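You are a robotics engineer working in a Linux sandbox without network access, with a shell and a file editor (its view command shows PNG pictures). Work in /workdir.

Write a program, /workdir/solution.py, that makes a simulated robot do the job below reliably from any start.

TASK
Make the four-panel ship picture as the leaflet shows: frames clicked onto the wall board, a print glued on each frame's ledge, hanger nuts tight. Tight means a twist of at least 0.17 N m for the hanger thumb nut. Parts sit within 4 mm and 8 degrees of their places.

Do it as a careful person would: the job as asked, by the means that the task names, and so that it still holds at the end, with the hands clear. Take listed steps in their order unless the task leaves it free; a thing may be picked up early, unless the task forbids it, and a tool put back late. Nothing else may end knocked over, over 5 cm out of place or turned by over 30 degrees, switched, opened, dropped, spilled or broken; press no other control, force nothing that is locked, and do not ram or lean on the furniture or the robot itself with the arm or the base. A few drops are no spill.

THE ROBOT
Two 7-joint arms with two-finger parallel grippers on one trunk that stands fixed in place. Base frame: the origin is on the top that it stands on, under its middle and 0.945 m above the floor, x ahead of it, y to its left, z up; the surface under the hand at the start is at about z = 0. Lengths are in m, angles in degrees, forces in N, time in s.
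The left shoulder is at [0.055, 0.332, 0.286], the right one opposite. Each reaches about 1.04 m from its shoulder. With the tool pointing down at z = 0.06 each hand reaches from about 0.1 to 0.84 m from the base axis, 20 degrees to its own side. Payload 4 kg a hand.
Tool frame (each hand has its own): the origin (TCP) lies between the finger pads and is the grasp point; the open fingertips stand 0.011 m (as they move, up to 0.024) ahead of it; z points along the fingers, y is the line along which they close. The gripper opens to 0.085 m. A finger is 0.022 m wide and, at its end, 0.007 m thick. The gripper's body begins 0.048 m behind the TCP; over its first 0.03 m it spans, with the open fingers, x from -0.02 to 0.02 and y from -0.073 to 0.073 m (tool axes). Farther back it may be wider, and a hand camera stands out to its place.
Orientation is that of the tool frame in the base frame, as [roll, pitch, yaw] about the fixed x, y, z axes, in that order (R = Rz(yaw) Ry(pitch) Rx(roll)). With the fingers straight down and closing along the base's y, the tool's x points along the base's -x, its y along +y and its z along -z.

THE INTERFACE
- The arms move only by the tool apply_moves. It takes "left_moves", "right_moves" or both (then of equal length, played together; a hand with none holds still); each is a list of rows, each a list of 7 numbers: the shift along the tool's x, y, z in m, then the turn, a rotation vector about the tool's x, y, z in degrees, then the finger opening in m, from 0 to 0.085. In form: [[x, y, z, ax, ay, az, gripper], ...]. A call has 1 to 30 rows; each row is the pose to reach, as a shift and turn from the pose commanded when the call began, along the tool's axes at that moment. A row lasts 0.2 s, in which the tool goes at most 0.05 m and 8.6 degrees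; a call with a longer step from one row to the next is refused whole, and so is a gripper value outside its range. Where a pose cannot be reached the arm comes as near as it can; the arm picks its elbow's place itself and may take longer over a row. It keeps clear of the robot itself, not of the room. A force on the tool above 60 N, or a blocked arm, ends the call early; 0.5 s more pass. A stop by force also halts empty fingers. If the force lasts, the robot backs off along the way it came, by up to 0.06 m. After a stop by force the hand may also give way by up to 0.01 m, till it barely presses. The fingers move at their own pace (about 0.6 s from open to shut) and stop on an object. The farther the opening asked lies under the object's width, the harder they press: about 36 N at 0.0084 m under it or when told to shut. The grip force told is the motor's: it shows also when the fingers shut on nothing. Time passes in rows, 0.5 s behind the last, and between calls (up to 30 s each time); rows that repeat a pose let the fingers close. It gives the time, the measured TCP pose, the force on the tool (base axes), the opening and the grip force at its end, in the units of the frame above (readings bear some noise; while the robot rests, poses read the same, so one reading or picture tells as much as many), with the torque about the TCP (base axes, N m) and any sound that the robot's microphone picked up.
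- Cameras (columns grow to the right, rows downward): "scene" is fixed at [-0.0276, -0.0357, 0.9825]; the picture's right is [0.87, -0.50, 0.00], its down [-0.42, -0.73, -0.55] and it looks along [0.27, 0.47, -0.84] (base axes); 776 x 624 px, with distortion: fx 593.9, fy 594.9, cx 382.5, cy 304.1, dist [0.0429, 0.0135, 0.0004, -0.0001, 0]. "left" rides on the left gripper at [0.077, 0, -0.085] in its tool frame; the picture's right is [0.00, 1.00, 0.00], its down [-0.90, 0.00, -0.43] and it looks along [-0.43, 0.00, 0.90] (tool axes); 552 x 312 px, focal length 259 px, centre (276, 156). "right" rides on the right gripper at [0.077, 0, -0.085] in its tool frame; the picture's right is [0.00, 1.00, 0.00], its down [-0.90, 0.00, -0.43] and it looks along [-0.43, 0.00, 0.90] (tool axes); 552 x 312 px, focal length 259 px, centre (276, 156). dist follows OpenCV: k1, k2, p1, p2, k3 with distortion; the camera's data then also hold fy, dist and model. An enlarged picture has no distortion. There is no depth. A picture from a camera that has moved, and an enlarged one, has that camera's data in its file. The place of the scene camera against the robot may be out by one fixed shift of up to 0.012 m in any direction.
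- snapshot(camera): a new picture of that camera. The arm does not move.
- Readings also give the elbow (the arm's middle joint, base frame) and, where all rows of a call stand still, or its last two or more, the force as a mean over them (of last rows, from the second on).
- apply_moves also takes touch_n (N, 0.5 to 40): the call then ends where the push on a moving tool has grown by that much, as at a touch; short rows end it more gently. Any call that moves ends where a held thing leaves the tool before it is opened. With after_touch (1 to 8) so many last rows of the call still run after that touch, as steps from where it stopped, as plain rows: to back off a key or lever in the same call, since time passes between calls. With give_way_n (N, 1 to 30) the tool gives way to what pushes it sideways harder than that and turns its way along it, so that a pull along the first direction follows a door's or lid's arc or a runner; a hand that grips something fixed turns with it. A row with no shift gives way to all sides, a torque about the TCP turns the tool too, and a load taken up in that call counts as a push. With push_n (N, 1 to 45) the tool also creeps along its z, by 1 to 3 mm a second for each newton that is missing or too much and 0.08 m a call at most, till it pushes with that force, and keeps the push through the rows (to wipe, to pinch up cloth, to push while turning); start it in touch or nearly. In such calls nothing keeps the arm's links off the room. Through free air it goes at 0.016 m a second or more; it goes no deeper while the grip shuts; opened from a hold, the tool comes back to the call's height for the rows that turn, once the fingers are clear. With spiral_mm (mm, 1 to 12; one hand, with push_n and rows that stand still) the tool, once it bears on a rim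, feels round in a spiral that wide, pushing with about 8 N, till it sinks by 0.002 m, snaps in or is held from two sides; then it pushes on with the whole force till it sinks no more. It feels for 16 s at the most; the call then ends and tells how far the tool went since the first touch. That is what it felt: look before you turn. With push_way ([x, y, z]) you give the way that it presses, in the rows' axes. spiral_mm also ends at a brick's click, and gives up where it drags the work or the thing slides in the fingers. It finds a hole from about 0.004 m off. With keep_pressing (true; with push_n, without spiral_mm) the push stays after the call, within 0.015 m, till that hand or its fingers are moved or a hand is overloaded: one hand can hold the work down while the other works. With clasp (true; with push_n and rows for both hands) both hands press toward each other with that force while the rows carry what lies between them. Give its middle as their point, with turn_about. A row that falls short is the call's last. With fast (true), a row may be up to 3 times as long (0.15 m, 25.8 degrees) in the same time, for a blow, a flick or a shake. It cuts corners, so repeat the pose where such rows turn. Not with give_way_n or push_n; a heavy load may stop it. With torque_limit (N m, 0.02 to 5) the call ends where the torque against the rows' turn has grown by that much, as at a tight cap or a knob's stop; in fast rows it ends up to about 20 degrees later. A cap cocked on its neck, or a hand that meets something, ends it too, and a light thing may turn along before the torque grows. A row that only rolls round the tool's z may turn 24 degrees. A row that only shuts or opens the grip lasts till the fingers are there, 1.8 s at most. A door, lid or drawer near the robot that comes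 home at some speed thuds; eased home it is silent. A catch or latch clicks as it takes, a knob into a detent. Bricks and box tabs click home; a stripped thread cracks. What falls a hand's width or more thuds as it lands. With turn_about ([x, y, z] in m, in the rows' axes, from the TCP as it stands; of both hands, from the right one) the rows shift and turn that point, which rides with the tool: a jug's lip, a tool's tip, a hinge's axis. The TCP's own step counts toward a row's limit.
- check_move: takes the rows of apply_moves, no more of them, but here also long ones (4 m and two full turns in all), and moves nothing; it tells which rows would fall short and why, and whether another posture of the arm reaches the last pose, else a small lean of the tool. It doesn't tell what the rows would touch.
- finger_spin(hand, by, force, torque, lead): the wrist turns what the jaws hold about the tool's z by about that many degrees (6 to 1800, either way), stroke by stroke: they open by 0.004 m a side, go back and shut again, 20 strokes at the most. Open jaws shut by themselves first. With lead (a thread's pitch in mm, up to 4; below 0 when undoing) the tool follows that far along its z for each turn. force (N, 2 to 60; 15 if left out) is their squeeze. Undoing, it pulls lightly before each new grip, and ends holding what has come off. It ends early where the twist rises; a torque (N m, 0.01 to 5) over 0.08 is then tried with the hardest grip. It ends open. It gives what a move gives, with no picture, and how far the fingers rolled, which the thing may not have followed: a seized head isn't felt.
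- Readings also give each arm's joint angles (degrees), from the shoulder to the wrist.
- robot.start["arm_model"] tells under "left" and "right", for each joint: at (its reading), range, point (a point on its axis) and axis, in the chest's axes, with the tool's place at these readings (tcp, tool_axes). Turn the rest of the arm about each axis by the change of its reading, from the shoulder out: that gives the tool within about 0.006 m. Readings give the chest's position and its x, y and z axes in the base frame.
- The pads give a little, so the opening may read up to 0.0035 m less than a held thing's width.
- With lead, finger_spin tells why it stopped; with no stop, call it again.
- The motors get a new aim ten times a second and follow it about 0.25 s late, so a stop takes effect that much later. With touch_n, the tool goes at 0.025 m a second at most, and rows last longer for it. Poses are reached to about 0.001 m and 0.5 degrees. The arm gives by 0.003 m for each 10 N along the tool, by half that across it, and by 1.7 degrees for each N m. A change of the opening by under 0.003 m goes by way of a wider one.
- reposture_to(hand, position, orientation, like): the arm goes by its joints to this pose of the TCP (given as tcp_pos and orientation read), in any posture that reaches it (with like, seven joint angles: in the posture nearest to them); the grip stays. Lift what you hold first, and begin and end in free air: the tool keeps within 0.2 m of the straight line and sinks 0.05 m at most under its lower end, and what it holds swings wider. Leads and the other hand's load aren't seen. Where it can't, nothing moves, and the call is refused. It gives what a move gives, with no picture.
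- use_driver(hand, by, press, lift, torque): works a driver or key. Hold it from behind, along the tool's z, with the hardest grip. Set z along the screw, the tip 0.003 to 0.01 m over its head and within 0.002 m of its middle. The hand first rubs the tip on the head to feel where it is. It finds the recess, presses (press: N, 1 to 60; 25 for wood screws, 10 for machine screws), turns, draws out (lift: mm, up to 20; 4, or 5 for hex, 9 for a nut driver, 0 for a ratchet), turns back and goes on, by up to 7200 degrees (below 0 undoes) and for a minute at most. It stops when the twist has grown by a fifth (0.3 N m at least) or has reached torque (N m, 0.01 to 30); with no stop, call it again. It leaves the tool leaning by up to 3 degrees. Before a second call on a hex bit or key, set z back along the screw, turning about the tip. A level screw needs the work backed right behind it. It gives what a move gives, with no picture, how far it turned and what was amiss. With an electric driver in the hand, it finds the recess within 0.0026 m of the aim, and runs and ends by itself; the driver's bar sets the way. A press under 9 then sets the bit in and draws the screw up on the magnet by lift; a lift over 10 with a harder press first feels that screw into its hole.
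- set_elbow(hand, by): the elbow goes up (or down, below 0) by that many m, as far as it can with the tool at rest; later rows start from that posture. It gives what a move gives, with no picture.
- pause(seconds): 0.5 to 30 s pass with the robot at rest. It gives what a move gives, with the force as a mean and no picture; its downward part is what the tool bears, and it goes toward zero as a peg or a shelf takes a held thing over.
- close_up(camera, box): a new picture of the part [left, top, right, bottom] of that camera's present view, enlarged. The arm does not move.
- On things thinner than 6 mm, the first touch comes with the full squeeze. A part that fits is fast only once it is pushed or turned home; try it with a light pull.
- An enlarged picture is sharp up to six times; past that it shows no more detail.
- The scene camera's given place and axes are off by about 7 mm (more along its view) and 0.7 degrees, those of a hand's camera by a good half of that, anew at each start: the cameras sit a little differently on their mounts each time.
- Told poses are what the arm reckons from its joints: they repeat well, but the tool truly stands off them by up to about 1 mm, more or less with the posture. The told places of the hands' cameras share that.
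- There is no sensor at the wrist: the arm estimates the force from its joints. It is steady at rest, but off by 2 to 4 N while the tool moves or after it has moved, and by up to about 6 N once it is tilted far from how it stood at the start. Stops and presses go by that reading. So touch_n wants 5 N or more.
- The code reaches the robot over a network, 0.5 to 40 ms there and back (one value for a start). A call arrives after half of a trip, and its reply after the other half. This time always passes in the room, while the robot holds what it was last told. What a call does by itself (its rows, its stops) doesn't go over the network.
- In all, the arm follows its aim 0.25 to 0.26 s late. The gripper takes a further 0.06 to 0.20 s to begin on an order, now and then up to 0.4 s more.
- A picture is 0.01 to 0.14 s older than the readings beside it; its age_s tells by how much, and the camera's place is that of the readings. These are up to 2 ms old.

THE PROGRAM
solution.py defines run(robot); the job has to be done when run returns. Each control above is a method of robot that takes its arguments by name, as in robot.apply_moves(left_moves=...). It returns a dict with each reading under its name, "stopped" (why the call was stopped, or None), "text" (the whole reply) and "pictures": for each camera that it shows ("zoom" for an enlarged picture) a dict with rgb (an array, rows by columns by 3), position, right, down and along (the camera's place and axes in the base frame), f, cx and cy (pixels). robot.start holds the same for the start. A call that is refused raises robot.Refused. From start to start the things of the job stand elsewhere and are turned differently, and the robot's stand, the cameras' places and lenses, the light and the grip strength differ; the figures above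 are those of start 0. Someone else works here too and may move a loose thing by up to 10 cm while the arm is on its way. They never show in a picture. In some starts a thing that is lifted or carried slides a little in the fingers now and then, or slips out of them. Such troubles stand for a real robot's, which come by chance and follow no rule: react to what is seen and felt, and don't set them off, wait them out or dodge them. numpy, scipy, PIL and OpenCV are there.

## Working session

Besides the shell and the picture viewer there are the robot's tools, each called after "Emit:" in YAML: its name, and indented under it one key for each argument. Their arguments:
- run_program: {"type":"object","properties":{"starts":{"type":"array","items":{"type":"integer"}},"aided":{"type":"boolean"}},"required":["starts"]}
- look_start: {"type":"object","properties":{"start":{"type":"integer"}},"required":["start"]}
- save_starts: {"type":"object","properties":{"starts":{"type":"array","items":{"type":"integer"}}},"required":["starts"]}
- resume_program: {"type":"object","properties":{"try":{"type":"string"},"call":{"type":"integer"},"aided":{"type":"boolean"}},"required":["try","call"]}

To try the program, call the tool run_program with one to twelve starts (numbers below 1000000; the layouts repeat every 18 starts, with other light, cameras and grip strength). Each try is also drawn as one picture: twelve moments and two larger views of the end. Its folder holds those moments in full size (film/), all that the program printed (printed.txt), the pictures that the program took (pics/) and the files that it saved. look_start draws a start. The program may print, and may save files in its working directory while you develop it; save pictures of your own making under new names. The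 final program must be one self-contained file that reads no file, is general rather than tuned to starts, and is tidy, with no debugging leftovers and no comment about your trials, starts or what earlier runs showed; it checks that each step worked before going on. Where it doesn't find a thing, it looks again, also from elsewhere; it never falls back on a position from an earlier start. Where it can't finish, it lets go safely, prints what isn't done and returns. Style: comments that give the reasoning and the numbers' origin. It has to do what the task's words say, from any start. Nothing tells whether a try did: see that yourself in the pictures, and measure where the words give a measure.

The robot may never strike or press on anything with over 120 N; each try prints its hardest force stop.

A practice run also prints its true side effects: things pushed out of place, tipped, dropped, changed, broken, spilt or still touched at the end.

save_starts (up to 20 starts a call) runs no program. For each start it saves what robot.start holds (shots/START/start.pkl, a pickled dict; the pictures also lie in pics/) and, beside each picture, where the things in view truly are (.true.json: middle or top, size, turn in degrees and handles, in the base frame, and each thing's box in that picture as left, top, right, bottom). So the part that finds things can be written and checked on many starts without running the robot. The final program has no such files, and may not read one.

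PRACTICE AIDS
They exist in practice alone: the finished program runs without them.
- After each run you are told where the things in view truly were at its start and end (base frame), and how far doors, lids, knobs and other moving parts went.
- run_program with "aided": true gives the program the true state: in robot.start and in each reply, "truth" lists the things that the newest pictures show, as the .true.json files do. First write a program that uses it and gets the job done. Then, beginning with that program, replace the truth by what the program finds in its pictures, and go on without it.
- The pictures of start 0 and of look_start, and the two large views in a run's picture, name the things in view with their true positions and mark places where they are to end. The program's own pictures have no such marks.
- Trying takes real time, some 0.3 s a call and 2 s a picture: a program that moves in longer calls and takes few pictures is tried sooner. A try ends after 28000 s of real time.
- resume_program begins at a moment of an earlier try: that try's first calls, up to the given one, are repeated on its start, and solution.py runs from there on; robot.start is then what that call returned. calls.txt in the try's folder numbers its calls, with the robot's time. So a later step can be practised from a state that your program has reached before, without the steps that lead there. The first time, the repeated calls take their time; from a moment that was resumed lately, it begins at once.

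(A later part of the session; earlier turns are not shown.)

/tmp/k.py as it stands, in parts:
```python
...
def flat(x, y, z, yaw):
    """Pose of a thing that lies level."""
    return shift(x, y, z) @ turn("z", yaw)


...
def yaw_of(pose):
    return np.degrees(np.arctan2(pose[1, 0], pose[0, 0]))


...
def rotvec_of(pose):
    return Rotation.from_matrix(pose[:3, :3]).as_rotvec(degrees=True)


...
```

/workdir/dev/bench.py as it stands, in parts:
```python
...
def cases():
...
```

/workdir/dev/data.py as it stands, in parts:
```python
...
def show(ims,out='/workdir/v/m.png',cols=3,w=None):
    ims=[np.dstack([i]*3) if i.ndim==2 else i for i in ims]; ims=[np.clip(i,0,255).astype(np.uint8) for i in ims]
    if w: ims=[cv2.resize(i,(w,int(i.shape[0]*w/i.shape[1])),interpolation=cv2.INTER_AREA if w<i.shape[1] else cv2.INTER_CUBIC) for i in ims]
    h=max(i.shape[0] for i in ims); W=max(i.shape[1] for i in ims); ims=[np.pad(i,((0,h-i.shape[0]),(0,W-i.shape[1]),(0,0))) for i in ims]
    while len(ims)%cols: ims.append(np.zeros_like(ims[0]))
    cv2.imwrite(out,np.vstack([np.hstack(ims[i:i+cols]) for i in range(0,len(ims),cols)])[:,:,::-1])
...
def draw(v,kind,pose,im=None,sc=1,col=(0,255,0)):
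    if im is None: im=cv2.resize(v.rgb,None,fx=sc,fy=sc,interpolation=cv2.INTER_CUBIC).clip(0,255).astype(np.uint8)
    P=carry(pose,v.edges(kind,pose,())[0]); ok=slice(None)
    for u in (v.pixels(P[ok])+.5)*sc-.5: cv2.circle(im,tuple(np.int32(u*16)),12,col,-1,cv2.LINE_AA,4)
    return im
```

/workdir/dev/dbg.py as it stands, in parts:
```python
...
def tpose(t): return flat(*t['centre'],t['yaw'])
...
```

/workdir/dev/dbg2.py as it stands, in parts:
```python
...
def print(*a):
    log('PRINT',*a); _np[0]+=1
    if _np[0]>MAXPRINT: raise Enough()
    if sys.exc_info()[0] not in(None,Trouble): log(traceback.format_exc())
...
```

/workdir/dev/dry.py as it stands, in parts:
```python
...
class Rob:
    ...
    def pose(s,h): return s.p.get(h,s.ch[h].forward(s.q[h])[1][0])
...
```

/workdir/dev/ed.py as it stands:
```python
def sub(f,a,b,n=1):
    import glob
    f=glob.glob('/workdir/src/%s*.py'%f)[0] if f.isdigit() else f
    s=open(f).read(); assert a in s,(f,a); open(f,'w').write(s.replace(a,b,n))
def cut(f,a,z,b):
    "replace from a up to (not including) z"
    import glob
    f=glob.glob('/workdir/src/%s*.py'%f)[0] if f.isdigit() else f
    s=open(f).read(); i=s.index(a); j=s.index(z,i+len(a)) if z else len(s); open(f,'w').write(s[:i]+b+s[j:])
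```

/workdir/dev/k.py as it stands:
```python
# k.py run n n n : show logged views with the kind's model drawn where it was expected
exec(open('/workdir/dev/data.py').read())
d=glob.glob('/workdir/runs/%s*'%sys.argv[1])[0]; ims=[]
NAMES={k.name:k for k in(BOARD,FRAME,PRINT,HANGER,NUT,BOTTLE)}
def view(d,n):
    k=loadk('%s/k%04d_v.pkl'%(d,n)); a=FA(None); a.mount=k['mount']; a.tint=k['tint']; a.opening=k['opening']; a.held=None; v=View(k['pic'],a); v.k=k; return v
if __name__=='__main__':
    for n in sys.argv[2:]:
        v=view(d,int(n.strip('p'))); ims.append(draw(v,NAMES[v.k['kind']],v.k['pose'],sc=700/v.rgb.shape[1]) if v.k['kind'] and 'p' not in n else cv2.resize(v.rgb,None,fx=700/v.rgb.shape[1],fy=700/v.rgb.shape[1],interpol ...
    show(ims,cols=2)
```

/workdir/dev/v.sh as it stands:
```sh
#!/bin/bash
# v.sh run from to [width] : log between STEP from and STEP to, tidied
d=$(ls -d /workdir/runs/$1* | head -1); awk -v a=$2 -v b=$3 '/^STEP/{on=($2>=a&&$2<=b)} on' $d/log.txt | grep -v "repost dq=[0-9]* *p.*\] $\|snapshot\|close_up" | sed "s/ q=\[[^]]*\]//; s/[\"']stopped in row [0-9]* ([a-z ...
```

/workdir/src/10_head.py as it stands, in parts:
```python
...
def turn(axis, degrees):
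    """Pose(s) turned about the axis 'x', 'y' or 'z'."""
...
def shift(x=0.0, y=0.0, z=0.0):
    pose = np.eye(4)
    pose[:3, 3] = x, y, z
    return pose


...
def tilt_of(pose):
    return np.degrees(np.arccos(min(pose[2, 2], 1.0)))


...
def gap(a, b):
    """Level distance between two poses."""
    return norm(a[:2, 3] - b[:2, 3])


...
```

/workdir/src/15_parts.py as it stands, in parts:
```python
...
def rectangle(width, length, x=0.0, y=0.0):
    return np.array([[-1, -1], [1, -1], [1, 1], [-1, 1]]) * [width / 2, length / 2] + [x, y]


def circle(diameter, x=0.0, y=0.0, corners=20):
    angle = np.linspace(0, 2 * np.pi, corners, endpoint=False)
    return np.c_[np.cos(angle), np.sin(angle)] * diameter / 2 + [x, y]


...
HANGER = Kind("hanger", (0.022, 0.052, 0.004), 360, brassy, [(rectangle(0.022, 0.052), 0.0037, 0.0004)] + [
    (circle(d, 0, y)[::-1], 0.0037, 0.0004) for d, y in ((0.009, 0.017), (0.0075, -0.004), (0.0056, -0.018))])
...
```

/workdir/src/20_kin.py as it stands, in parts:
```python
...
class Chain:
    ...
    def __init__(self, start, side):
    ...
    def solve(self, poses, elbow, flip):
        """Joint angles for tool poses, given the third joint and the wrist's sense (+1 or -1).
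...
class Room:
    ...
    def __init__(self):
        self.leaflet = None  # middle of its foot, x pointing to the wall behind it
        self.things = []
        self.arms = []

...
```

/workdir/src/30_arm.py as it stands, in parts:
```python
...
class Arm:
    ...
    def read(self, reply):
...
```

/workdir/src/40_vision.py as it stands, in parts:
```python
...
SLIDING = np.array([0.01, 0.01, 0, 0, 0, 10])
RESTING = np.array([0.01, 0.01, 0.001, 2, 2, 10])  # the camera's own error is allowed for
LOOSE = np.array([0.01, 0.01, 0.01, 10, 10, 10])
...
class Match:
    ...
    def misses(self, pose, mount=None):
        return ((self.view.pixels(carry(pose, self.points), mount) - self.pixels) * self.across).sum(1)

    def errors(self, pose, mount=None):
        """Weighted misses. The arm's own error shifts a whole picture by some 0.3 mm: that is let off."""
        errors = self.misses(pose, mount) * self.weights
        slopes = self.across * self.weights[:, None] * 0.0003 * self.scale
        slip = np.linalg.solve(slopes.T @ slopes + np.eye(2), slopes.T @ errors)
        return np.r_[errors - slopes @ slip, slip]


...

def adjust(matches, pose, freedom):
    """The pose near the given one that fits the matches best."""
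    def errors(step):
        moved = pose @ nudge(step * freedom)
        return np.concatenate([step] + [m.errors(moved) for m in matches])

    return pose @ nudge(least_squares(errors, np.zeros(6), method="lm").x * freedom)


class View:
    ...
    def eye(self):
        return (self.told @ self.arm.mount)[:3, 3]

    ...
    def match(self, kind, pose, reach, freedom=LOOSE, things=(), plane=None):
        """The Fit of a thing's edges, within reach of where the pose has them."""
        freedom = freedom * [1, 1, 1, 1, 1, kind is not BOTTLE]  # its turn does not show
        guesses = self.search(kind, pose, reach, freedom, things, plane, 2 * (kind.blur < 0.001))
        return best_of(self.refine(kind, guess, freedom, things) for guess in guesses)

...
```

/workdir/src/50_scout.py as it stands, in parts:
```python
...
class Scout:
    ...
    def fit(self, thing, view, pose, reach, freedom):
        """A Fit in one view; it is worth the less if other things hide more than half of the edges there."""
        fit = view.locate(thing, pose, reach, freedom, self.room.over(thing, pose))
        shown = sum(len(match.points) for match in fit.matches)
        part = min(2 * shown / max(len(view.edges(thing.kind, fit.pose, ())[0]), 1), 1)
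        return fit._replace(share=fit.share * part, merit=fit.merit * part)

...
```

```bash
cd /workdir
dev/v.sh 036_start54 18 18 170 | tail -42; dev/v.sh 036_start36 18 18 170 | tail -22
```

```text
  #521 l t=972 1r[0,0,0,0,0,7.9,0.0]  p=[407.8,620.2,45.2] f=[-1.8,1.1,-0.4] w=23.2 gf=43.9 tz=0.06 
  #522 l t=973 1r[0,0,0,0,0,7.9,0.0]  p=[407.7,620.2,45.1] f=[-2.2,1.8,-0.7] w=23.2 gf=44.0 tz=0.05 
  #523 l t=974 1r[0,0,0,0,0,7.9,0.0]  p=[407.5,620.4,45.1] f=[-3.3,1.3,-0.5] w=23.2 gf=44.0 tz=-0.06 
  #524 l t=974 1r[0,0,0,0,0,7.9,0.0]  p=[407.5,620.3,45.1] f=[-2.3,1.7,-0.9] w=23.2 gf=43.5 tz=0.0 
  #525 l t=975 1r[0,0,0,0,0,7.9,0.0]  p=[407.4,620.2,45.1] f=[-2.5,0.6,0.6] w=23.2 gf=44.2 tz=0.04 
  #526 l t=976 1r[0,0,0,0,0,7.9,0.0]  p=[407.4,620.2,45.1] f=[-2.6,1.5,-0.1] w=23.2 gf=43.6 tz=0.03 
  #527 l t=976 1r[0,0,0,0,0,7.9,0.0]  p=[407.3,620.1,45.0] f=[-1.8,0.7,-1.0] w=23.2 gf=44.0 tz=-0.04 
  #528 l t=977 1r[0,0,0,0,0,7.9,0.0]  p=[407.2,620.1,45.0] f=[-3.4,-0.9,0.5] w=23.2 gf=44.0 tz=0.03 
  #529 l t=978 1r[0,0,0,0,0,7.9,0.0]  p=[407.2,620.1,45.0] f=[-3.6,-0.8,1.3] w=23.2 gf=43.4 tz=0.03 
  #530 l t=979 1r[0,0,0,0,0,7.9,0.0]  p=[407.1,620.1,45.0] f=[-4.4,-0.1,0.5] w=23.2 gf=43.6 tz=0.01 
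  #531 l t=979 1r[0,0,0,0,0,7.9,0.0]  p=[407.0,620.1,44.9] f=[-4.5,-0.8,-0.2] w=23.2 gf=43.9 tz=0.09 
  #532 l t=980 1r[0,0,0,0,0,7.9,0.0]  p=[406.8,620.0,45.0] f=[-4.3,-0.4,0.5] w=23.2 gf=44.0 tz=0.11 
  #533 l t=981 1r[0,0,0,0,0,7.9,0.0]  p=[406.7,620.0,45.0] f=[-4.1,-1.0,1.8] w=23.2 gf=44.0 tz=0.02 
  #534 l t=982 1r[0,0,0,0,0,7.9,0.0]  p=[406.7,620.0,45.0] f=[-4.2,-1.6,0.5] w=23.2 gf=43.6 tz=0.01 
  #535 l t=982 1r[0,0,0,0,0,7.9,0.0]  p=[406.6,620.1,45.0] f=[-4.7,-1.7,1.1] w=23.2 gf=43.6 tz=0.0 
  #536 l t=983 1r[0,0,0,0,0,7.9,0.0]  p=[406.5,620.1,44.9] f=[-4.1,-0.7,0.3] w=23.2 gf=43.5 tz=0.0 
  #537 l t=984 1r[0,0,0,0,0,0,38.0]  p=[407.6,620.7,44.6] f=[-1.8,1.9,0.3] w=38.0 gf=0.1 tz=0.12 
  #538 l t=989 19r[0,0,-0.4,0,0,-150.0,38.0]  p=[407.6,620.8,45.1] f=[-2.0,1.1,-0.8] w=38.0 gf=0.0 tz=0.1 
  #539 l t=990 1r[0,0,0,0,0,0,0.0]  p=[407.6,620.8,45.1] f=[-1.6,0.6,-0.8] w=24.8 gf=43.6 tz=0.08 
  #540 l t=991 1r[0,0,0,0,0,7.9,0.0]  p=[407.6,620.7,45.0] f=[-2.1,1.6,-0.2] w=24.8 gf=43.6 tz=-0.02 
  #541 l t=991 1r[0,0,0,0,0,7.9,0.0]  p=[407.7,620.6,45.0] f=[-1.4,1.5,0.5] w=24.8 gf=43.8 tz=0.06 
  #542 l t=992 1r[0,0,0,0,0,7.9,0.0]  p=[407.7,620.6,45.0] f=[-1.0,1.7,-0.2] w=24.8 gf=43.7 tz=-0.05 
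  #543 l t=993 1r[0,0,0,0,0,7.9,0.0]  p=[407.7,620.5,45.0] f=[-1.3,0.4,-0.6] w=24.8 gf=44.0 tz=-0.06 
  #544 l t=994 1r[0,0,0,0,0,7.9,0.0]  p=[407.6,620.5,44.9] f=[-2.4,0.6,-0.3] w=24.8 gf=44.3 tz=-0.04 
  #545 l t=994 1r[0,0,0,0,0,7.9,0.0]  p=[407.6,620.4,44.9] f=[-3.2,0.6,-0.6] w=24.8 gf=43.9 tz=-0.05 
  #546 l t=996 1r[0,0,0,0,0,7.9,0.0]  p=[407.6,620.3,44.9] f=[-1.8,1.2,-0.6] w=24.8 gf=43.4 tz=-0.02 
  #547 l t=996 1r[0,0,0,0,0,7.9,0.0]  p=[407.5,620.3,44.9] f=[-1.3,1.4,-0.6] w=24.8 gf=43.7 tz=0.11 
  #548 l t=997 1r[0,0,0,0,0,7.9,0.0]  p=[407.5,620.2,44.9] f=[-1.0,2.1,-1.5] w=24.8 gf=43.8 tz=0.1 
  #549 l t=998 1r[0,0,0,0,0,7.9,0.0]  p=[407.5,620.2,44.9] f=[-1.3,1.7,-1.0] w=24.8 gf=43.7 tz=0.1 
  #550 l t=999 1r[0,0,0,0,0,7.9,0.0]  p=[407.4,620.0,45.3] f=[-3.0,0.8,-0.8] w=24.0 gf=43.6 tz=0.1 
  #551 l t=1000 1r[0,0,0,0,0,7.9,0.0]  p=[407.3,620.1,45.4] f=[-0.8,0,0.3] w=23.2 gf=44.2 tz=0.18 
  #552 l t=1000 1r[0,0,0,0,0,7.9,0.0]  p=[407.2,620.3,45.5] f=[-2.3,1.4,0.3] w=23.2 gf=44.3 tz=0.25 
  #553 l t=1001 1r[0,0,0,0,0,7.9,0.0]  p=[407.2,620.4,45.5] f=[-1.3,1.3,-0.9] w=23.2 gf=43.8 tz=0.36 
  #554 l t=1002 1r[0,0,0,0,0,7.9,0.0]  p=[407.2,620.4,45.5] f=[-1.8,-0.1,-1.0] w=23.2 gf=44.0 tz=0.43 
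  #555 l t=1002 1r[0,0,0,0,0,7.9,0.0]  p=[407.2,620.5,45.6] f=[-2.8,0.9,-0.2] w=23.6 gf=43.4 tz=0.69 
  #556 l t=1003 1r[0,0,0,0,0,7.9,0.0]  p=[407.4,620.7,45.6] f=[-1.5,1.5,-1.0] w=24.0 gf=43.4 tz=0.64 
  #557 l t=1005 1r[0,0,0,0,0,0,38.0]  p=[407.5,620.7,45.5] f=[-1.5,1.5,-0.8] w=38.0 gf=0.0 tz=0.05 
  #558 l t=1006 3r[0,0,-60.0,0,0,0,38.0]  p=[406.8,620.6,106.4] f=[-2.5,0.5,-0.4] w=38.0 gf=0.1 tz=-0.08 
  #560 l t=1010 2r[0.3,-0.1,48.0,0,0,0,10.0]  p=[407.8,620.6,68.9] f=[-2.6,1.7,0.1] w=10.0 gf=0.1 tz=0.04 
  #561 l t=1011 5r[0,0,18.0,0,0,0,10.0] T6 p=[407.5,620.3,56.3] f=[-1.4,0.8,1.5] w=10.0 gf=0.0 tz=0.07 [TOUCH
    ~feel high -0.3
  #562 l t=1012 3r[0,-0.2,-60.0,0,0,0,10.0]  p=[406.7,620.6,116.3] f=[-0.8,1.0,-0.7] w=10.0 gf=0.1 tz=-0.06 
  #529 l t=976 1r[0,0,0,0,0,7.9,0.0]  p=[407.8,619.9,45.7] f=[0.5,0,0.8] w=23.1 gf=39.1 tz=0.0 
  #530 l t=977 1r[0,0,0,0,0,7.9,0.0]  p=[407.8,620.0,45.7] f=[0.0,0.6,0.9] w=23.1 gf=39.8 tz=0.01 
  #531 l t=978 1r[0,0,0,0,0,7.9,0.0]  p=[407.8,620.0,45.7] f=[0.0,0,1.3] w=23.1 gf=39.2 tz=-0.07 
  #532 l t=978 1r[0,0,0,0,0,7.9,0.0]  p=[407.8,620.1,45.6] f=[-0.1,1.0,1.6] w=23.1 gf=40.0 tz=0.0 
  #533 l t=979 1r[0,0,0,0,0,7.9,0.0]  p=[407.8,620.1,45.6] f=[-0.2,0.8,1.2] w=23.1 gf=40.3 tz=-0.13 
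  #534 l t=980 1r[0,0,0,0,0,7.9,0.0]  p=[407.8,620.2,45.6] f=[-0.6,1.1,1.2] w=23.1 gf=39.5 tz=-0.16 
  #535 l t=981 1r[0,0,0,0,0,7.9,0.0]  p=[407.8,620.2,45.6] f=[0.1,-0.1,1.4] w=23.1 gf=39.9 tz=-0.04 
  #536 l t=981 1r[0,0,0,0,0,7.9,0.0]  p=[407.9,620.3,45.5] f=[0.3,-0.4,0.6] w=23.1 gf=39.9 tz=-0.03 
  #537 l t=982 1r[0,0,0,0,0,7.9,0.0]  p=[407.9,620.3,45.5] f=[0.1,0.2,1.7] w=23.1 gf=39.7 tz=-0.11 
  #538 l t=983 1r[0,0,0,0,0,7.9,0.0]  p=[408.0,620.3,45.5] f=[-0.7,0.8,1.1] w=23.1 gf=39.7 tz=0.0 
  #539 l t=984 1r[0,0,0,0,0,7.9,0.0]  p=[408.0,620.3,45.5] f=[-0.1,-0.6,0.8] w=23.1 gf=39.7 tz=0.0 
  #540 l t=984 1r[0,0,0,0,0,7.9,0.0]  p=[408.1,620.4,45.5] f=[0.0,1.5,1.8] w=23.1 gf=39.3 tz=0.15 
  #541 l t=985 1r[0,0,0,0,0,7.9,0.0]  p=[408.1,620.3,45.5] f=[0.0,-0.8,1.4] w=23.1 gf=40.4 tz=0.29 
  #542 l t=986 1r[0,0,0,0,0,7.9,0.0]  p=[408.2,620.4,45.5] f=[1.3,1.3,1.5] w=23.1 gf=39.8 tz=0.42 
  #543 l t=986 1r[0,0,0,0,0,7.9,0.0]  p=[408.1,620.2,45.5] f=[1.6,0.1,0.7] w=23.6 gf=39.6 tz=0.4 
  #544 l t=987 1r[0,0,0,0,0,7.9,0.0]  p=[408.2,620.2,45.4] f=[-1.0,0.4,2.8] w=24.0 gf=39.5 tz=0.27 
  #545 l t=988 1r[0,0,0,0,0,0,38.0]  p=[408.1,620.1,45.4] f=[-0.4,0.1,1.7] w=38.1 gf=0.0 tz=-0.1 
  #546 l t=989 3r[0,0,-60.0,0,0,0,38.0]  p=[407.6,620.0,106.3] f=[1.2,-0.1,0.8] w=38.1 gf=0.0 tz=-0.11 
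  #548 l t=992 2r[0.2,-0.2,48.0,0,0,0,10.0]  p=[407.4,619.1,68.1] f=[0,-0.2,1.7] w=10.0 gf=0.0 tz=0.0 
  #549 l t=994 5r[0,0,18.0,0,0,0,10.0] T6 p=[407.8,620.1,56.2] f=[0.3,0.2,2.5] w=10.0 gf=0.0 tz=-0.08 [TOUCH
    ~feel high -0.3
  #550 l t=995 3r[0.2,-0.1,-60.0,0,0,0,10.0]  p=[407.7,619.8,116.9] f=[0.1,0.1,1.5] w=10.0 gf=0.0 tz=-0.04 
```

```bash
cd /workdir; dev/v.sh 036_start113 15 15 210 | grep -v "~fit" | head -50
```

```text
STEP 15 put on hanger 1 call 399 t 754
    ~see_board board n=643 share=0.95/0.71 d=[-0.5,0.2,0.0] r=[0,0,-0.0] | vs truth [-0.8,3.2,-8.0] yaw -0.3 tilt 0/0
    ~seek hanger [0.103,0.664,0.002]
    ~seek hanger [0.317,0.86,0.002]
    ~pick hanger at [0.316,0.859,0.002] left cost 8 tilt 0 final True
  #410 l t=786 1r[0,0,0,0,0,0,36.0]  p=[316.8,854.6,109.5] f=[-1.4,0,-1.1] w=36.0 gf=0.0 tz=-0.23 
  #412 l t=791 1r[-0.3,0,0,0,0,0,36.0]  p=[316.3,858.3,104.4] f=[-1.1,0.5,-1.1] w=36.0 gf=0.0 tz=-0.21 
    ~reach_for hanger n=203 share=0.76/0.68 d=[0.1,1.8,-4.7] r=[2.4,-1.8,0.1] | vs truth [-3.1,1.3,-4.7] yaw -0.4 tilt 3/0
  #414 l t=792 2r[0.5,1.5,55.1,1.7,-2.6,-0.1,36.0]  p=[315.9,857.4,50.2] f=[-1.3,0,1.1] w=36.0 gf=0.1 tz=-0.14 
    ~reach_for hanger n=204 share=0.95/0.79 d=[0.5,-0.5,1.7] r=[-0.7,2.5,0.6] | vs truth [-2.5,1.6,-3.3] yaw 0.3 tilt 2/0
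  #416 l t=794 8r[0.1,-1.0,29.0,-1.7,0.4,-0.3,36.0] T6 p=[316.1,859.5,22.6] f=[-1.1,-1.2,2.7] w=36.0 gf=0.9 tz=0.01 
  #417 l t=797 1r[0,0,0,0,0,0,16.0]  p=[316.4,859.6,23.6] f=[-0.9,-1.3,5.0] w=22.0 gf=40.5 tz=-0.24 
  #418 l t=798 3r[-2.2,-0.1,-60.0,0,0,0,16.0]  p=[315.6,858.4,80.0] f=[0.1,-0.4,-1.6] w=22.0 gf=40.0 tz=0.0 
  #419 l t=802 repost dq=66  p=[411.8,816.2,180.2] f=[-0.2,0.9,0.1] w=16.0 gf=0.2 tz=-0.08 ['heard: thud','stopped (left hand): the held thing left the tool; the commanded pose is now the measured one']
PRINT put on hanger 1: the left arm was stopped: stopped (left hand): the held thing left the tool; the commanded pose is now the measured one
  #420 l t=804 4r[0,0,0,0,0,0,16.0]  p=[411.0,816.4,179.1] f=[-0.5,0.5,-0.2] w=16.0 gf=0.1 tz=-0.12 
  #421 r t=805 4r[0,0,0,0,0,0,70.0]  p=[155.8,-590.4,368.7] f=[0.2,0,-0.8] w=70.5 gf=0.1 tz=-0.02 
    ~see_board board n=603 share=0.93/0.69 d=[0.4,-0.8,0.0] r=[0,0,0.1] | vs truth [-1.6,2.8,-8.0] yaw -0.2 tilt 0/0
    ~seek hanger [0.414,0.817,0.002]
    ~pick hanger at [0.386,0.833,0.002] left cost 11 tilt 0 final True
  #432 l t=845 1r[0,0,0,0,0,0,36.0]  p=[361.2,877.4,96.5] f=[-0.9,-0.4,-0.8] w=36.0 gf=0.0 tz=-0.08 
  #434 l t=852 1r[0,-0.3,0,0,0,0,36.0]  p=[386.5,833.3,104.4] f=[0.5,-0.4,0.5] w=36.0 gf=0.1 tz=-0.15 
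    ~reach_for hanger n=203 share=0.66/0.62 d=[-0.6,2.6,-7.9] r=[3.8,-1.7,-0.1] | vs truth [-3.6,-0.7,-7.9] yaw -0.4 tilt 4/0
  #436 l t=853 2r[1.0,1.7,58.4,1.2,-4.1,0,36.0]  p=[388.8,833.0,46.7] f=[-0.6,-1.2,-0.4] w=36.0 gf=0.1 tz=-0.17 
    ~reach_for hanger n=205 share=0.69/0.65 d=[-0.1,1.1,1.7] r=[-1.5,1.6,0.3] | vs truth [-4.3,-1.7,-6.6] yaw 0.0 tilt 3/0
  #438 l t=856 8r[-1.0,-0.5,28.6,-1.4,1.5,-0.2,36.0] T6 p=[385.6,831.7,22.9] f=[-0.2,-0.5,0.2] w=36.0 gf=0.1 tz=-0.04 [TOUCH
PRINT put on hanger 1: the fingers met something by the hanger
  #439 l t=857 4r[0,0,0,0,0,0,36.0]  p=[385.6,831.8,22.9] f=[-0.1,-0.4,0.1] w=36.0 gf=0.1 tz=-0.04 
  #440 l t=858 3r[0,0,-80.0,0,0,0,36.0]  p=[388.8,834.4,103.4] f=[-0.4,0,0.2] w=36.0 gf=0.0 tz=-0.15 
  #441 r t=859 4r[0,0,0,0,0,0,70.0]  p=[155.8,-590.4,368.7] f=[1.6,-1.3,-0.9] w=70.5 gf=0.1 tz=0.15 
    ~see_board board n=522 share=0.93/0.71 d=[1.9,-0.1,0.0] r=[0,0,0.0] | vs truth [-1.7,0.9,-8.0] yaw -0.2 tilt 0/0
    ~seek hanger [0.384,0.831,-0.005]
    ~pick hanger at [0.386,0.833,0.002] left cost 6 tilt 0 final True
  #449 l t=878 1r[0,0,0,0,0,0,36.0]  p=[366.4,844.7,107.3] f=[-0.1,-0.4,-0.7] w=36.0 gf=0.1 tz=0.04 
  #451 l t=883 1r[0,-0.3,0,0,0,0,36.0]  p=[387.0,832.4,104.7] f=[-0.5,-1.3,-0.5] w=36.0 gf=0.1 tz=0.0 
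    ~reach_for hanger n=204 share=0.67/0.64 d=[-0.1,2.4,-8.4] r=[3.9,-0.8,0.3] | vs truth [-3.4,-0.8,-8.4] yaw -0.0 tilt 4/0
  #453 l t=884 2r[1.4,0.7,59.0,0.6,-4.2,-0.3,36.0]  p=[388.9,834.0,46.4] f=[-1.5,-0.4,0.2] w=36.0 gf=0.0 tz=0.0 
    ~reach_for hanger n=205 share=0.72/0.67 d=[0.3,1.0,2.3] r=[-1.7,0.2,-0.0] | vs truth [-4.2,-1.3,-6.4] yaw -0.0 tilt 3/0
  #455 l t=887 8r[-0.9,-0.2,28.1,-0.2,1.6,0,36.0] T6 p=[385.9,832.2,22.8] f=[0,0.1,0.5] w=36.0 gf=0.0 tz=0.11 [TOUCH
PRINT put on hanger 1: the fingers met something by the hanger
  #456 l t=888 4r[0,0,0,0,0,0,36.0]  p=[386.0,832.3,22.8] f=[-0.1,0.2,0.4] w=36.0 gf=0.0 tz=0.12 
  #457 l t=890 3r[0,0,-80.0,0,0,0,36.0]  p=[389.9,834.2,102.9] f=[-0.9,-1.4,-0.7] w=36.0 gf=0.0 tz=-0.05 
  #458 r t=891 4r[0,0,0,0,0,0,70.0]  p=[155.8,-590.4,368.7] f=[0.7,-0.6,0.8] w=70.5 gf=0.2 tz=0.08 
    ~see_board board n=632 share=0.91/0.69 d=[0.2,0,0.0] r=[0,0,0.1] | vs truth [-1.7,0.8,-8.0] yaw -0.1 tilt 0/0
    ~seek hanger [0.384,0.831,-0.005]
    ~pick hanger at [0.387,0.833,0.002] left cost 11 tilt 0 final True
  #466 l t=909 1r[0,0,0,0,0,0,36.0]  p=[322.9,870.7,81.2] f=[-0.1,-0.1,-0.1] w=36.0 gf=0.1 tz=-0.02 
  #469 l t=916 1r[0,-0.3,0,0,0,0,36.0]  p=[387.6,833.0,104.4] f=[-0.3,-0.6,-0.9] w=36.0 gf=0.1 tz=0.04 
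    ~reach_for hanger n=204 share=0.66/0.63 d=[0.4,3.2,-8.8] r=[4.1,-0.8,-0.0] | vs truth [-3.9,-0.7,-8.8] yaw -0.1 tilt 4/0
  #471 l t=918 2r[0.6,0.2,59.2,0.6,-4.3,0,36.0]  p=[388.4,833.4,45.6] f=[-0.8,-1.0,-0.4] w=36.0 gf=0.1 tz=-0.23 
```

```bash
cd /workdir; export OMP_NUM_THREADS=1; cat > /tmp/l4.py <<'E'
import sys; sys.argv=['','036_start113']
exec(open('/workdir/dev/k.py').read().split("if __name__")[0])
for n in (435,437):
    v=view(d,n); f=v.match(HANGER,v.k['pose'],.01 if n==435 else .002,RESTING); sc=760/552; print(f.share,f.pose[:3,3],v.focal,v.k['mount'][:3,3]*1e3,rotvec_of(v.k['mount']))
    ims.append(draw(v,HANGER,f.pose,sc=sc))
    p=v.k['pose'].copy(); p=flat(*p[:2,3],.002,yaw_of(p)); f=v.match(HANGER,p,.01,SLIDING); print(f.share,f.pose[:3,3]); ims.append(draw(v,HANGER,f.pose,sc=sc))
show(ims,cols=2)
E
python3 /tmp/l4.py; dev/v.sh 036_start113 0 0 130 | grep "~" | tail -14
```

```text
0.6642951623143796 [ 0.3844  0.8313 -0.0059] 929.6 [-0.1453  2.4157 -5.242 ] [-0.3053 -0.0896 -0.1227]
0.4596633133502044 [0.3857 0.8325 0.002 ]
0.6894726043413955 [ 0.3837  0.8303 -0.0046] 769.3 [-0.1453  2.4157 -5.242 ] [-0.3053 -0.0896 -0.1227]
0.5100292041214342 [0.3852 0.8316 0.002 ]
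    ~stern print: d=[1.2,0.9,-0.5] yaw -0.5 tilt 0/0
    ~bow print: d=[1.9,2.4,-0.5] yaw -0.5 tilt 0/0
    ~rock print: d=[2.6,1.1,-0.5] yaw -0.7 tilt 0/0
    ~wave print: d=[0.7,2.2,-0.5] yaw -0.4 tilt 0/0
    ~frame: d=[-2.9,1.4,0.0] yaw -0.3 tilt 0/0
    ~frame: d=[-2.3,2.1,0.0] yaw -0.3 tilt 0/0
    ~frame: d=[-0.1,1.4,0.0] yaw -0.2 tilt 0/0
    ~frame: d=[-1.7,1.4,0.0] yaw -0.3 tilt 0/0
    ~glue bottle: d=[-0.4,1.7,-0.5] yaw 0.0 tilt 0/0
    ~hanger: d=[-1.2,2.5,0.0] yaw -0.2 tilt 0/0
    ~hanger: d=[-0.1,1.6,0.0] yaw 0.4 tilt 0/0
    ~nut: d=[0.8,2.1,0.0] yaw 2.9 tilt 0/0
    ~nut: d=[1.5,0.8,0.0] yaw -1.8 tilt 0/0
    ~hanger rest: d=[-1.6,1.7,0.0] yaw -89.9 tilt 0/0
```

View /workdir/v/m.png

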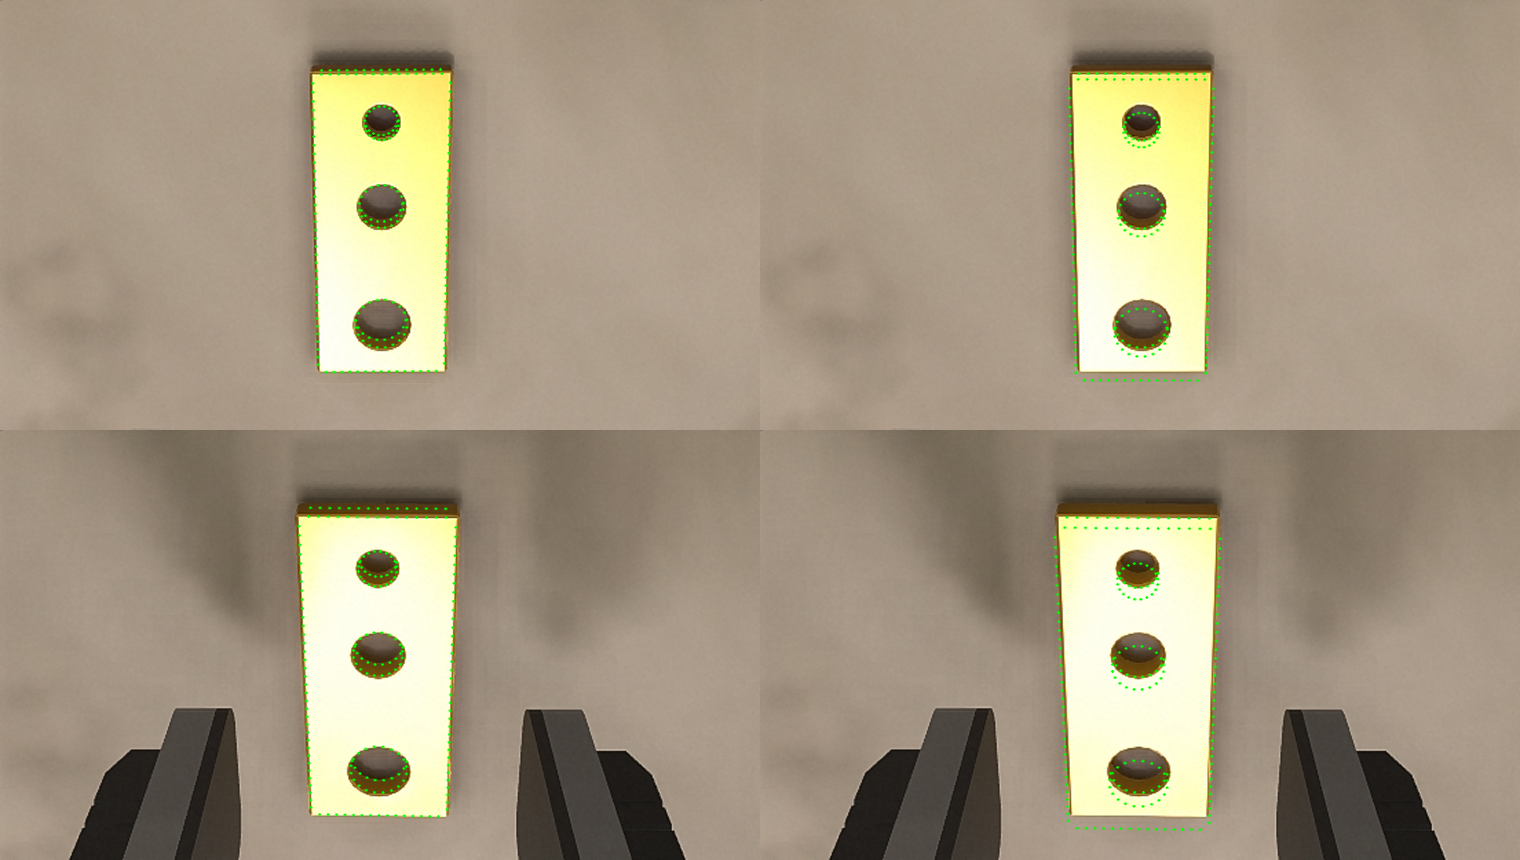

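```bash
cd /workdir; export OMP_NUM_THREADS=1; cat > dev/t_z.py <<'E'
# height/tilt errors of RESTING fits in near views: t_z.py kind
exec(open('/workdir/dev/bench.py').read().split("def one(c)")[0])
def one(c):
    d,n,u,mount,tag=c; v=view(d,n); v.arm.mount=mount; P=tpose(u); kind=NAMES[want]
    f=best_of(v.match(kind,P@turn('z',a)@shift(.002,-.003),.01,RESTING) for a in (0,)); L=adjust(f.matches,f.pose,LOOSE)
    if os.environ.get('V'): print(d[-7:],n,np.round([f.share,(f.pose-P)[2,3]*1e3,(L-P)[2,3]*1e3,tilt_of(L),gap(f.pose,P)*1e3],2))
    return f.share,(f.pose-P)[2,3]*1e3,(L-P)[2,3]*1e3,tilt_of(L),gap(f.pose,P)*1e3
import multiprocessing as mp; cv2.setNumThreads(1)
with mp.Pool(2) as Pl: R=np.array(Pl.map(one,[c for c in cases() if c[4]=='near' and c[2]['centre'][2]<.014]))
print(len(R),*[str(n)+str(np.round(np.percentile(x,[0,10,50,90,100]),2)) for n,x in zip(('share','dz','dzL','tilt','xy'),R.T)],sep='\n ')
E
export RUNS="034 036"; python3 dev/t_z.py hanger; python3 dev/t_z.py nut;  python3 - <<'E'
exec(open('dev/ed.py').read())
cut('40','        """Weighted misses.','def adjust','''        """Weighted misses, less what is let off.

        The arm's own error shifts a whole picture by some 0.3 mm, and by as much a thing seems to swell or
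        shrink, as the light picks out the one or the other edge of its chamfers.
        """
        errors = self.misses(pose, mount) * self.weights
        slopes = np.c_[self.across, np.ones(len(errors))] * self.weights[:, None] * 0.0003 * self.scale
        slip = np.linalg.solve(slopes.T @ slopes + np.eye(3), slopes.T @ errors)
        return np.r_[errors - slopes @ slip, slip]


# share is that of the thing's edges that were found at the pose; merit also weighs how strong they are.
Fit = namedtuple("Fit", "matches pose share merit", defaults=([], None, 0.0, 0.0))


def best_of(fits):
    return max(fits, key=lambda fit: fit.merit, default=Fit())


''')
E
grep -n "Fit = \|def best_of" src/40*; python3 dev/t_z.py hanger; python3 dev/t_z.py nut
```

```text
62
 share[0.66 0.68 0.83 0.96 0.98]
 dz[-8.95 -8.15 -2.17  0.41  0.92]
 dzL[-9.19 -8.54 -2.1   0.43  0.95]
 tilt[0.08 0.49 2.47 4.9  7.4 ]
 xy[0.15 0.65 1.49 4.15 4.63]
18
 share[0.83 0.84 0.93 1.   1.  ]
 dz[-0.38 -0.34  0.07  0.74  1.11]
 dzL[-0.32 -0.29  0.08  0.76  1.12]
 tilt[0.22 0.25 0.8  2.01 2.8 ]
 xy[0.25 0.42 0.79 1.64 2.11]
46:Fit = namedtuple("Fit", "matches pose share merit", defaults=([], None, 0.0, 0.0))
49:def best_of(fits):
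62
 share[0.56 0.69 0.82 0.96 0.98]
 dz[-2.88 -2.38 -0.95  0.34  1.25]
 dzL[-2.88 -2.59 -0.58  0.57  1.38]
 tilt[0.09 0.43 1.52 3.69 6.06]
 xy[0.16 0.65 1.44 2.29 2.74]
18
 share[0.79 0.83 0.94 1.   1.  ]
 dz[-0.23  0.05  0.46  1.16  1.33]
 dzL[-0.19  0.07  0.56  1.2   1.33]
 tilt[0.22 0.24 0.54 1.98 2.82]
 xy[0.18 0.41 0.78 1.57 2.  ]
```

```bash
cd /workdir; export OMP_NUM_THREADS=1 RUNS="034 036"; cat > /tmp/h.py <<'E'
def H(i,top,foot,e): HANGER.__init__("hanger",HANGER.size,360,brassy,[(rectangle(.022-i,.052-i),top,foot)]+[(circle(d+e,0,y)[::-1],top,foot) for d,y in ((0.009, 0.017), (0.0075, -0.004), (0.0056, -0.018))])
E
for v in "H(.0004,.0039,.0002,0)" "H(.0004,.004,0,0)" "H(.0007,.004,0,0)" "H(.0004,.004,0,.0003)" "H(.0004,.004,0,-.0002)"; do echo $v; python3 dev/t_z.py hanger /tmp/h.py "$v" | tr '\n' ' '; echo; done
```

```text
H(.0004,.0039,.0002,0)
62  share[0.77 0.8  0.89 0.97 0.99]  dz[-2.86 -2.48 -0.21  1.78  2.71]  dzL[-3.41 -3.01 -0.31  1.88  3.01]  tilt[0.16 0.44 1.28 2.81 5.06]  xy[0.13 0.55 1.42 2.3  2.58] 
H(.0004,.004,0,0)
62  share[0.7  0.76 0.88 0.96 0.99]  dz[-2.39 -1.99 -0.35  1.77  2.84]  dzL[-2.58 -2.22 -0.55  1.81  3.2 ]  tilt[0.17 0.39 1.05 2.58 4.94]  xy[0.07 0.57 1.45 2.13 2.37] 
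H(.0007,.004,0,0)
62  share[0.68 0.83 0.9  0.95 0.98]  dz[-1.21 -0.92  0.39  2.73  3.3 ]  dzL[-1.22 -1.11  0.44  2.78  3.43]  tilt[0.24 0.37 1.09 2.81 5.54]  xy[0.11 0.76 1.44 2.18 2.94] 
H(.0004,.004,0,.0003)
62  share[0.76 0.84 0.91 0.96 0.98]  dz[-3.91 -3.63 -0.89  0.4   1.69]  dzL[-4.27 -3.96 -0.94  0.48  1.87]  tilt[0.16 0.58 1.44 2.88 4.7 ]  xy[0.05 0.47 1.39 2.51 2.82] 
H(.0004,.004,0,-.0002)
62  share[0.51 0.65 0.82 0.93 0.99]  dz[-1.41 -0.75  0.42  2.36  3.74]  dzL[-1.43 -0.66  0.81  2.61  4.19]  tilt[0.25 0.38 1.29 2.71 5.21]  xy[0.11 0.74 1.44 2.14 2.29] 
```

```bash
cd /workdir; dev/v.sh 036_start118 17 17 190 | grep -v "~fit" | cut -c1-190 | head -60
```

```text
STEP 17 put on nut 1 call 436 t 0
    ~see_board board n=777 share=0.87/0.56 d=[0,-0.4,0.0] r=[0.0,0,0.0] | vs truth [0,-0.1,-8.0] yaw -0.6 tilt 0/0
    ~pick nut at [0.144,0.408,0.007] left cost 42 tilt 36 final True
  #439 l t=824 1r[0,0,0,0,0,0,38.0]  p=[360.5,410.2,264.6] f=[0.8,0,1.4] w=37.8 gf=0.1 tz=0.13 
  #441 l t=827 1r[0.1,0.4,0,0,0,0,38.0]  p=[193.3,425.3,94.0] f=[0,-1.1,2.2] w=37.8 gf=0.1 tz=0.15 
    ~reach_for nut n=100 share=0.99/0.88 d=[-1.2,-0.7,0.3] r=[-1.3,2.1,-12.8] | vs truth [0,-0.8,0.3] yaw -0.4 tilt 2/0
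  #443 l t=828 2r[0.9,-5.4,50.7,-7.6,0,10.5,38.0]  p=[165.9,410.6,53.4] f=[0.7,-1.0,2.3] w=37.8 gf=0.0 tz=0.17 
    ~reach_for nut n=80 share=1.00/0.96 d=[-0.3,0.2,1.1] r=[0.5,0.3,0.1] | vs truth [0.4,-0.3,1.1] yaw -0.4 tilt 1/0
  #445 l t=830 8r[-0.1,0.1,29.9,0,0,-0.1,38.0] T6 p=[148.9,408.7,29.1] f=[1.8,-0.5,3.2] w=37.8 gf=0.1 tz=0.2 
  #446 l t=831 1r[0,0,0,0,0,0,18.0]  p=[149.0,408.7,29.0] f=[1.2,-0.5,2.5] w=23.0 gf=18.2 tz=0.18 
  #447 l t=832 3r[35.3,0,-48.5,0,0,0,18.0]  p=[148.6,408.5,89.4] f=[0.9,-0.2,-0.6] w=23.0 gf=18.5 tz=-0.03 
    ~board_from board n=227 share=0.73/0.61 d=[-0.2,-0.8,0.0] r=[0,0,-0.1] | vs truth [-0.8,0.1,-8.0] yaw -0.7 tilt 0/0
    ~see_load nut n=65 share=0.69/0.53 d=[0.4,-0.2,1.1] r=[-2.3,4.5,-7.8] | vs truth [-0.7,0,0.9] yaw -0.5 tilt 5/1
    ~see_load nut n=59 share=0.86/0.65 d=[0.5,-0.1,1.2] r=[-1.6,3.3,-8.1] | vs truth [-0.7,0,1.0] yaw -0.8 tilt 4/1
    ~see_load nut n=64 share=0.74/0.57 d=[-0.1,-0.1,-0.0] r=[-0.8,0.8,0.2] | vs truth [-0.7,0,1.1] yaw -0.6 tilt 5/1
  #453 l t=853 13r[-27.3,1.1,40.6,3.7,-5.0,-6.8,18.0] T6 p=[402.2,558.2,63.7] f=[0.9,2.8,0.0] w=23.0 gf=17.7 tz=-0.11 
    ~true_up ([0,-0.3,-0.5],[0.1,0.1,-0.1]) -> ([0.0,-0.3,-0.5],[0.1,0.1,-0.1])
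  #454 l t=855 5r[-9.2,-0.2,15.4,0,0,0,18.0] T6 p=[402.3,558.8,57.8] f=[-0.1,3.3,-1.2] w=23.0 gf=17.8 tz=-0.05 [TOUCH
  #455 l t=856 2r[28.1,0.7,-46.6,-0.2,-0.1,0.1,18.0]  p=[402.1,558.2,112.4] f=[0.2,2.1,-1.2] w=23.0 gf=17.7 tz=-0.25 
    ~board_from board n=210 share=0.75/0.62 d=[0,-0.7,0.0] r=[0,0,-0.2] | vs truth [-0.8,-0.1,-8.0] yaw -0.8 tilt 0/0
    ~see_load nut n=57 share=0.97/0.65 d=[0.5,0.6,-0.6] r=[5.5,-2.9,0.0] | vs truth [-1.3,0.3,0.1] yaw 0.0 tilt 6/4
    ~see_load nut n=58 share=0.96/0.64 d=[0.4,0.6,-0.5] r=[5.2,-2.7,0.1] | vs truth [-1.2,0.3,0.2] yaw 0.2 tilt 6/4
    ~see_load nut n=48 share=0.88/0.61 d=[0.3,0.3,-0.6] r=[2.8,-1.4,-0.2] | vs truth [-1.6,0.3,-0.4] yaw -0.2 tilt 9/4
  #458 l t=859 12r[-25.2,0.7,40.6,3.3,4.8,2.2,18.0] T6 p=[401.4,557.1,64.9] f=[-0.1,2.8,0.9] w=23.0 gf=17.9 tz=-0.18 
  #459 l t=860 1r[-1.1,-0.4,-0.1,0.2,0,-0.2,18.0]  p=[400.4,558.4,64.5] f=[-0.2,2.4,-0.6] w=23.0 gf=18.0 tz=-0.08 
  #460 l t=860 1r[0.5,0,0.5,0,0.1,0.3,18.0]  p=[400.5,558.4,64.4] f=[0,2.5,0.3] w=23.0 gf=18.1 tz=-0.07 
    ~true_up ([0.5,-0.9,0.5],[-0.2,0,0.2]) -> ([-0.4,0.4,0.0],[-0.2,0,0.1])
  #461 l t=862 5r[-10.5,1.1,14.6,0,0,0,18.0] T6 p=[400.0,558.6,58.3] f=[-0.5,2.6,0.9] w=23.0 gf=17.7 tz=-0.07 [TOUCH
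  #462 l t=863 2r[32.3,-3.2,-43.3,0.2,0.2,-0.1,18.0]  p=[401.1,557.4,112.6] f=[0.4,2.4,-1.7] w=23.0 gf=17.6 tz=-0.18 
    ~board_from board n=198 share=0.70/0.60 d=[0,-0.6,0.0] r=[0.0,0,-0.3] | vs truth [-0.7,-0.2,-8.0] yaw -0.9 tilt 0/0
    ~see_load nut n=58 share=0.84/0.65 d=[0.1,-0.6,-0.1] r=[-6.0,-1.0,-0.1] | vs truth [-1.0,0,-0.2] yaw -0.9 tilt 6/3
    ~see_load nut n=58 share=0.79/0.64 d=[0.2,-0.6,-0.6] r=[-6.0,-1.2,-0.1] | vs truth [-1.1,0.1,-0.7] yaw -0.9 tilt 6/3
    ~see_load nut n=58 share=0.79/0.64 d=[0,0,0.0] r=[0,0,-0.1] | vs truth [-1.1,0.1,-0.7] yaw -0.9 tilt 6/3
  #465 l t=866 12r[-26.7,0,39.7,-4.7,-1.5,-3.6,18.0] T6 p=[404.0,558.8,64.5] f=[1.1,2.0,2.1] w=23.0 gf=17.7 tz=-0.08 
  #466 l t=867 1r[-0.3,-0.3,-0.5,0,0,-0.2,18.0]  p=[403.7,559.4,65.0] f=[-0.1,2.4,-0.2] w=23.0 gf=18.1 tz=-0.05 
    ~true_up ([0.3,-0.6,-0.2],[0,0,0.2]) -> ([0,0,0.3],[0.1,0.3,-0.1])
  #467 l t=868 5r[-10.1,-0.8,14.9,0,0,0,18.0] T6 p=[403.8,559.5,58.8] f=[-0.5,2.0,2.7] w=23.0 gf=17.9 tz=-0.09 [TOUCH
  #468 l t=869 2r[30.5,2.5,-44.4,-0.1,-0.2,0.1,18.0]  p=[404.4,559.5,112.5] f=[-0.8,1.7,-2.5] w=23.0 gf=18.0 tz=-0.15 
    ~board_from board n=180 share=0.80/0.68 d=[1.0,-0.6,0.0] r=[0,0,-0.1] | vs truth [-0.6,-1.1,-8.0] yaw -0.7 tilt 0/0
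    ~see_load nut n=54 share=0.97/0.66 d=[0,0.4,-0.3] r=[4.1,1.0,0.4] | vs truth [-1.8,0.6,-0.6] yaw 0.1 tilt 4/3
    ~see_load nut n=49 share=0.97/0.66 d=[-0.1,0.3,-0.2] r=[4.1,1.3,0.4] | vs truth [-1.8,0.5,-0.5] yaw 0.0 tilt 4/3
    ~see_load nut n=49 share=0.97/0.66 d=[0,0,0.0] r=[0.2,-0.1,-0.2] | vs truth [-1.8,0.5,-0.5] yaw -0.2 tilt 4/3
  #471 l t=873 13r[-28.4,0.5,38.9,-0.3,0,0.4,18.0] T6 p=[400.6,558.1,64.5] f=[1.7,1.8,1.1] w=23.0 gf=17.4 tz=-0.11 
    ~true_up ([-0.3,0,-0.2],[0.1,0.2,-0.2]) -> ([-0.3,0,-0.2],[0.1,0.2,-0.2])
  #472 l t=874 5r[-10.1,-0.8,14.9,0,0,0,18.0] T6 p=[401.0,558.7,59.0] f=[0.2,3.1,1.8] w=23.0 gf=17.9 tz=-0.2 [TOUCH
  #473 l t=875 2r[30.6,2.9,-44.1,-0.1,-0.2,0.2,18.0]  p=[401.1,557.5,113.1] f=[0.4,0.8,-2.2] w=23.0 gf=17.9 tz=-0.07 
    ~board_from board n=212 share=0.73/0.62 d=[-1.1,-0.7,0.0] r=[0,0,-0.2] | vs truth [-0.7,0.9,-8.0] yaw -0.7 tilt 0/0
    ~see_load nut n=49 share=0.97/0.67 d=[0,0.7,-0.2] r=[5.7,1.0,-0.4] | vs truth [-1.4,0.4,-0.4] yaw -0.2 tilt 6/3
    ~see_load nut n=49 share=0.97/0.67 d=[-0.1,0.6,-0.1] r=[5.4,1.5,-0.4] | vs truth [-1.3,0.3,-0.3] yaw -0.1 tilt 6/3
    ~see_load nut n=53 share=0.97/0.66 d=[0,0,0.1] r=[-0.5,-0.5,-0.1] | vs truth [-1.3,0.4,-0.2] yaw -0.3 tilt 5/3
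  #476 l t=878 12r[-27.9,-3.9,38.8,4.9,1.3,2.9,18.0] T6 p=[400.8,560.2,64.6] f=[0,1.1,0.4] w=23.0 gf=17.5 tz=0.02 
  #477 l t=879 1r[0.4,-0.1,-0.2,0.1,0.4,0,18.0]  p=[401.7,559.7,65.2] f=[-0.7,2.0,0.4] w=23.0 gf=18.1 tz=-0.09 
  #478 l t=880 1r[-0.8,0,-0.3,-0.1,-0.2,-0.2,18.0]  p=[400.9,560.7,65.5] f=[-0.1,2.4,-0.9] w=23.0 gf=17.7 tz=-0.15 
    ~true_up ([-0.2,0,-0.4],[-0.1,-0.4,-0.0]) -> ([-0.1,0.5,0.5],[0.1,0.2,0.2])
  #479 l t=881 5r[-10.5,1.0,14.6,0,0,0,18.0] T6 p=[400.9,560.5,58.9] f=[1.4,3.3,1.1] w=23.0 gf=18.1 tz=-0.3 [TOUCH
  #480 l t=882 2r[31.8,-2.9,-43.7,-0.1,-0.2,-0.2,18.0]  p=[401.2,559.7,113.6] f=[-0.3,1.3,-2.2] w=23.0 gf=17.6 tz=-0.19 
    ~board_from board n=197 share=0.68/0.58 d=[0,-0.8,0.0] r=[0.0,0,-0.3] | vs truth [-0.9,-0.2,-8.0] yaw -0.8 tilt 0/0
    ~see_load nut n=64 share=0.93/0.69 d=[-0.3,-0.4,1.0] r=[-4.2,1.1,0.3] | vs truth [-1.3,0.1,0.5] yaw -0.5 tilt 4/3
    ~see_load nut n=64 share=0.89/0.67 d=[-0.4,-0.4,0.9] r=[-3.1,2.9,0.3] | vs truth [-1.3,0,0.4] yaw -0.5 tilt 4/3
    ~see_load nut n=54 share=0.98/0.75 d=[0.4,0.1,-0.7] r=[1.0,-2.7,0.2] | vs truth [-1.5,0.2,-0.2] yaw -0.1 tilt 2/3
```

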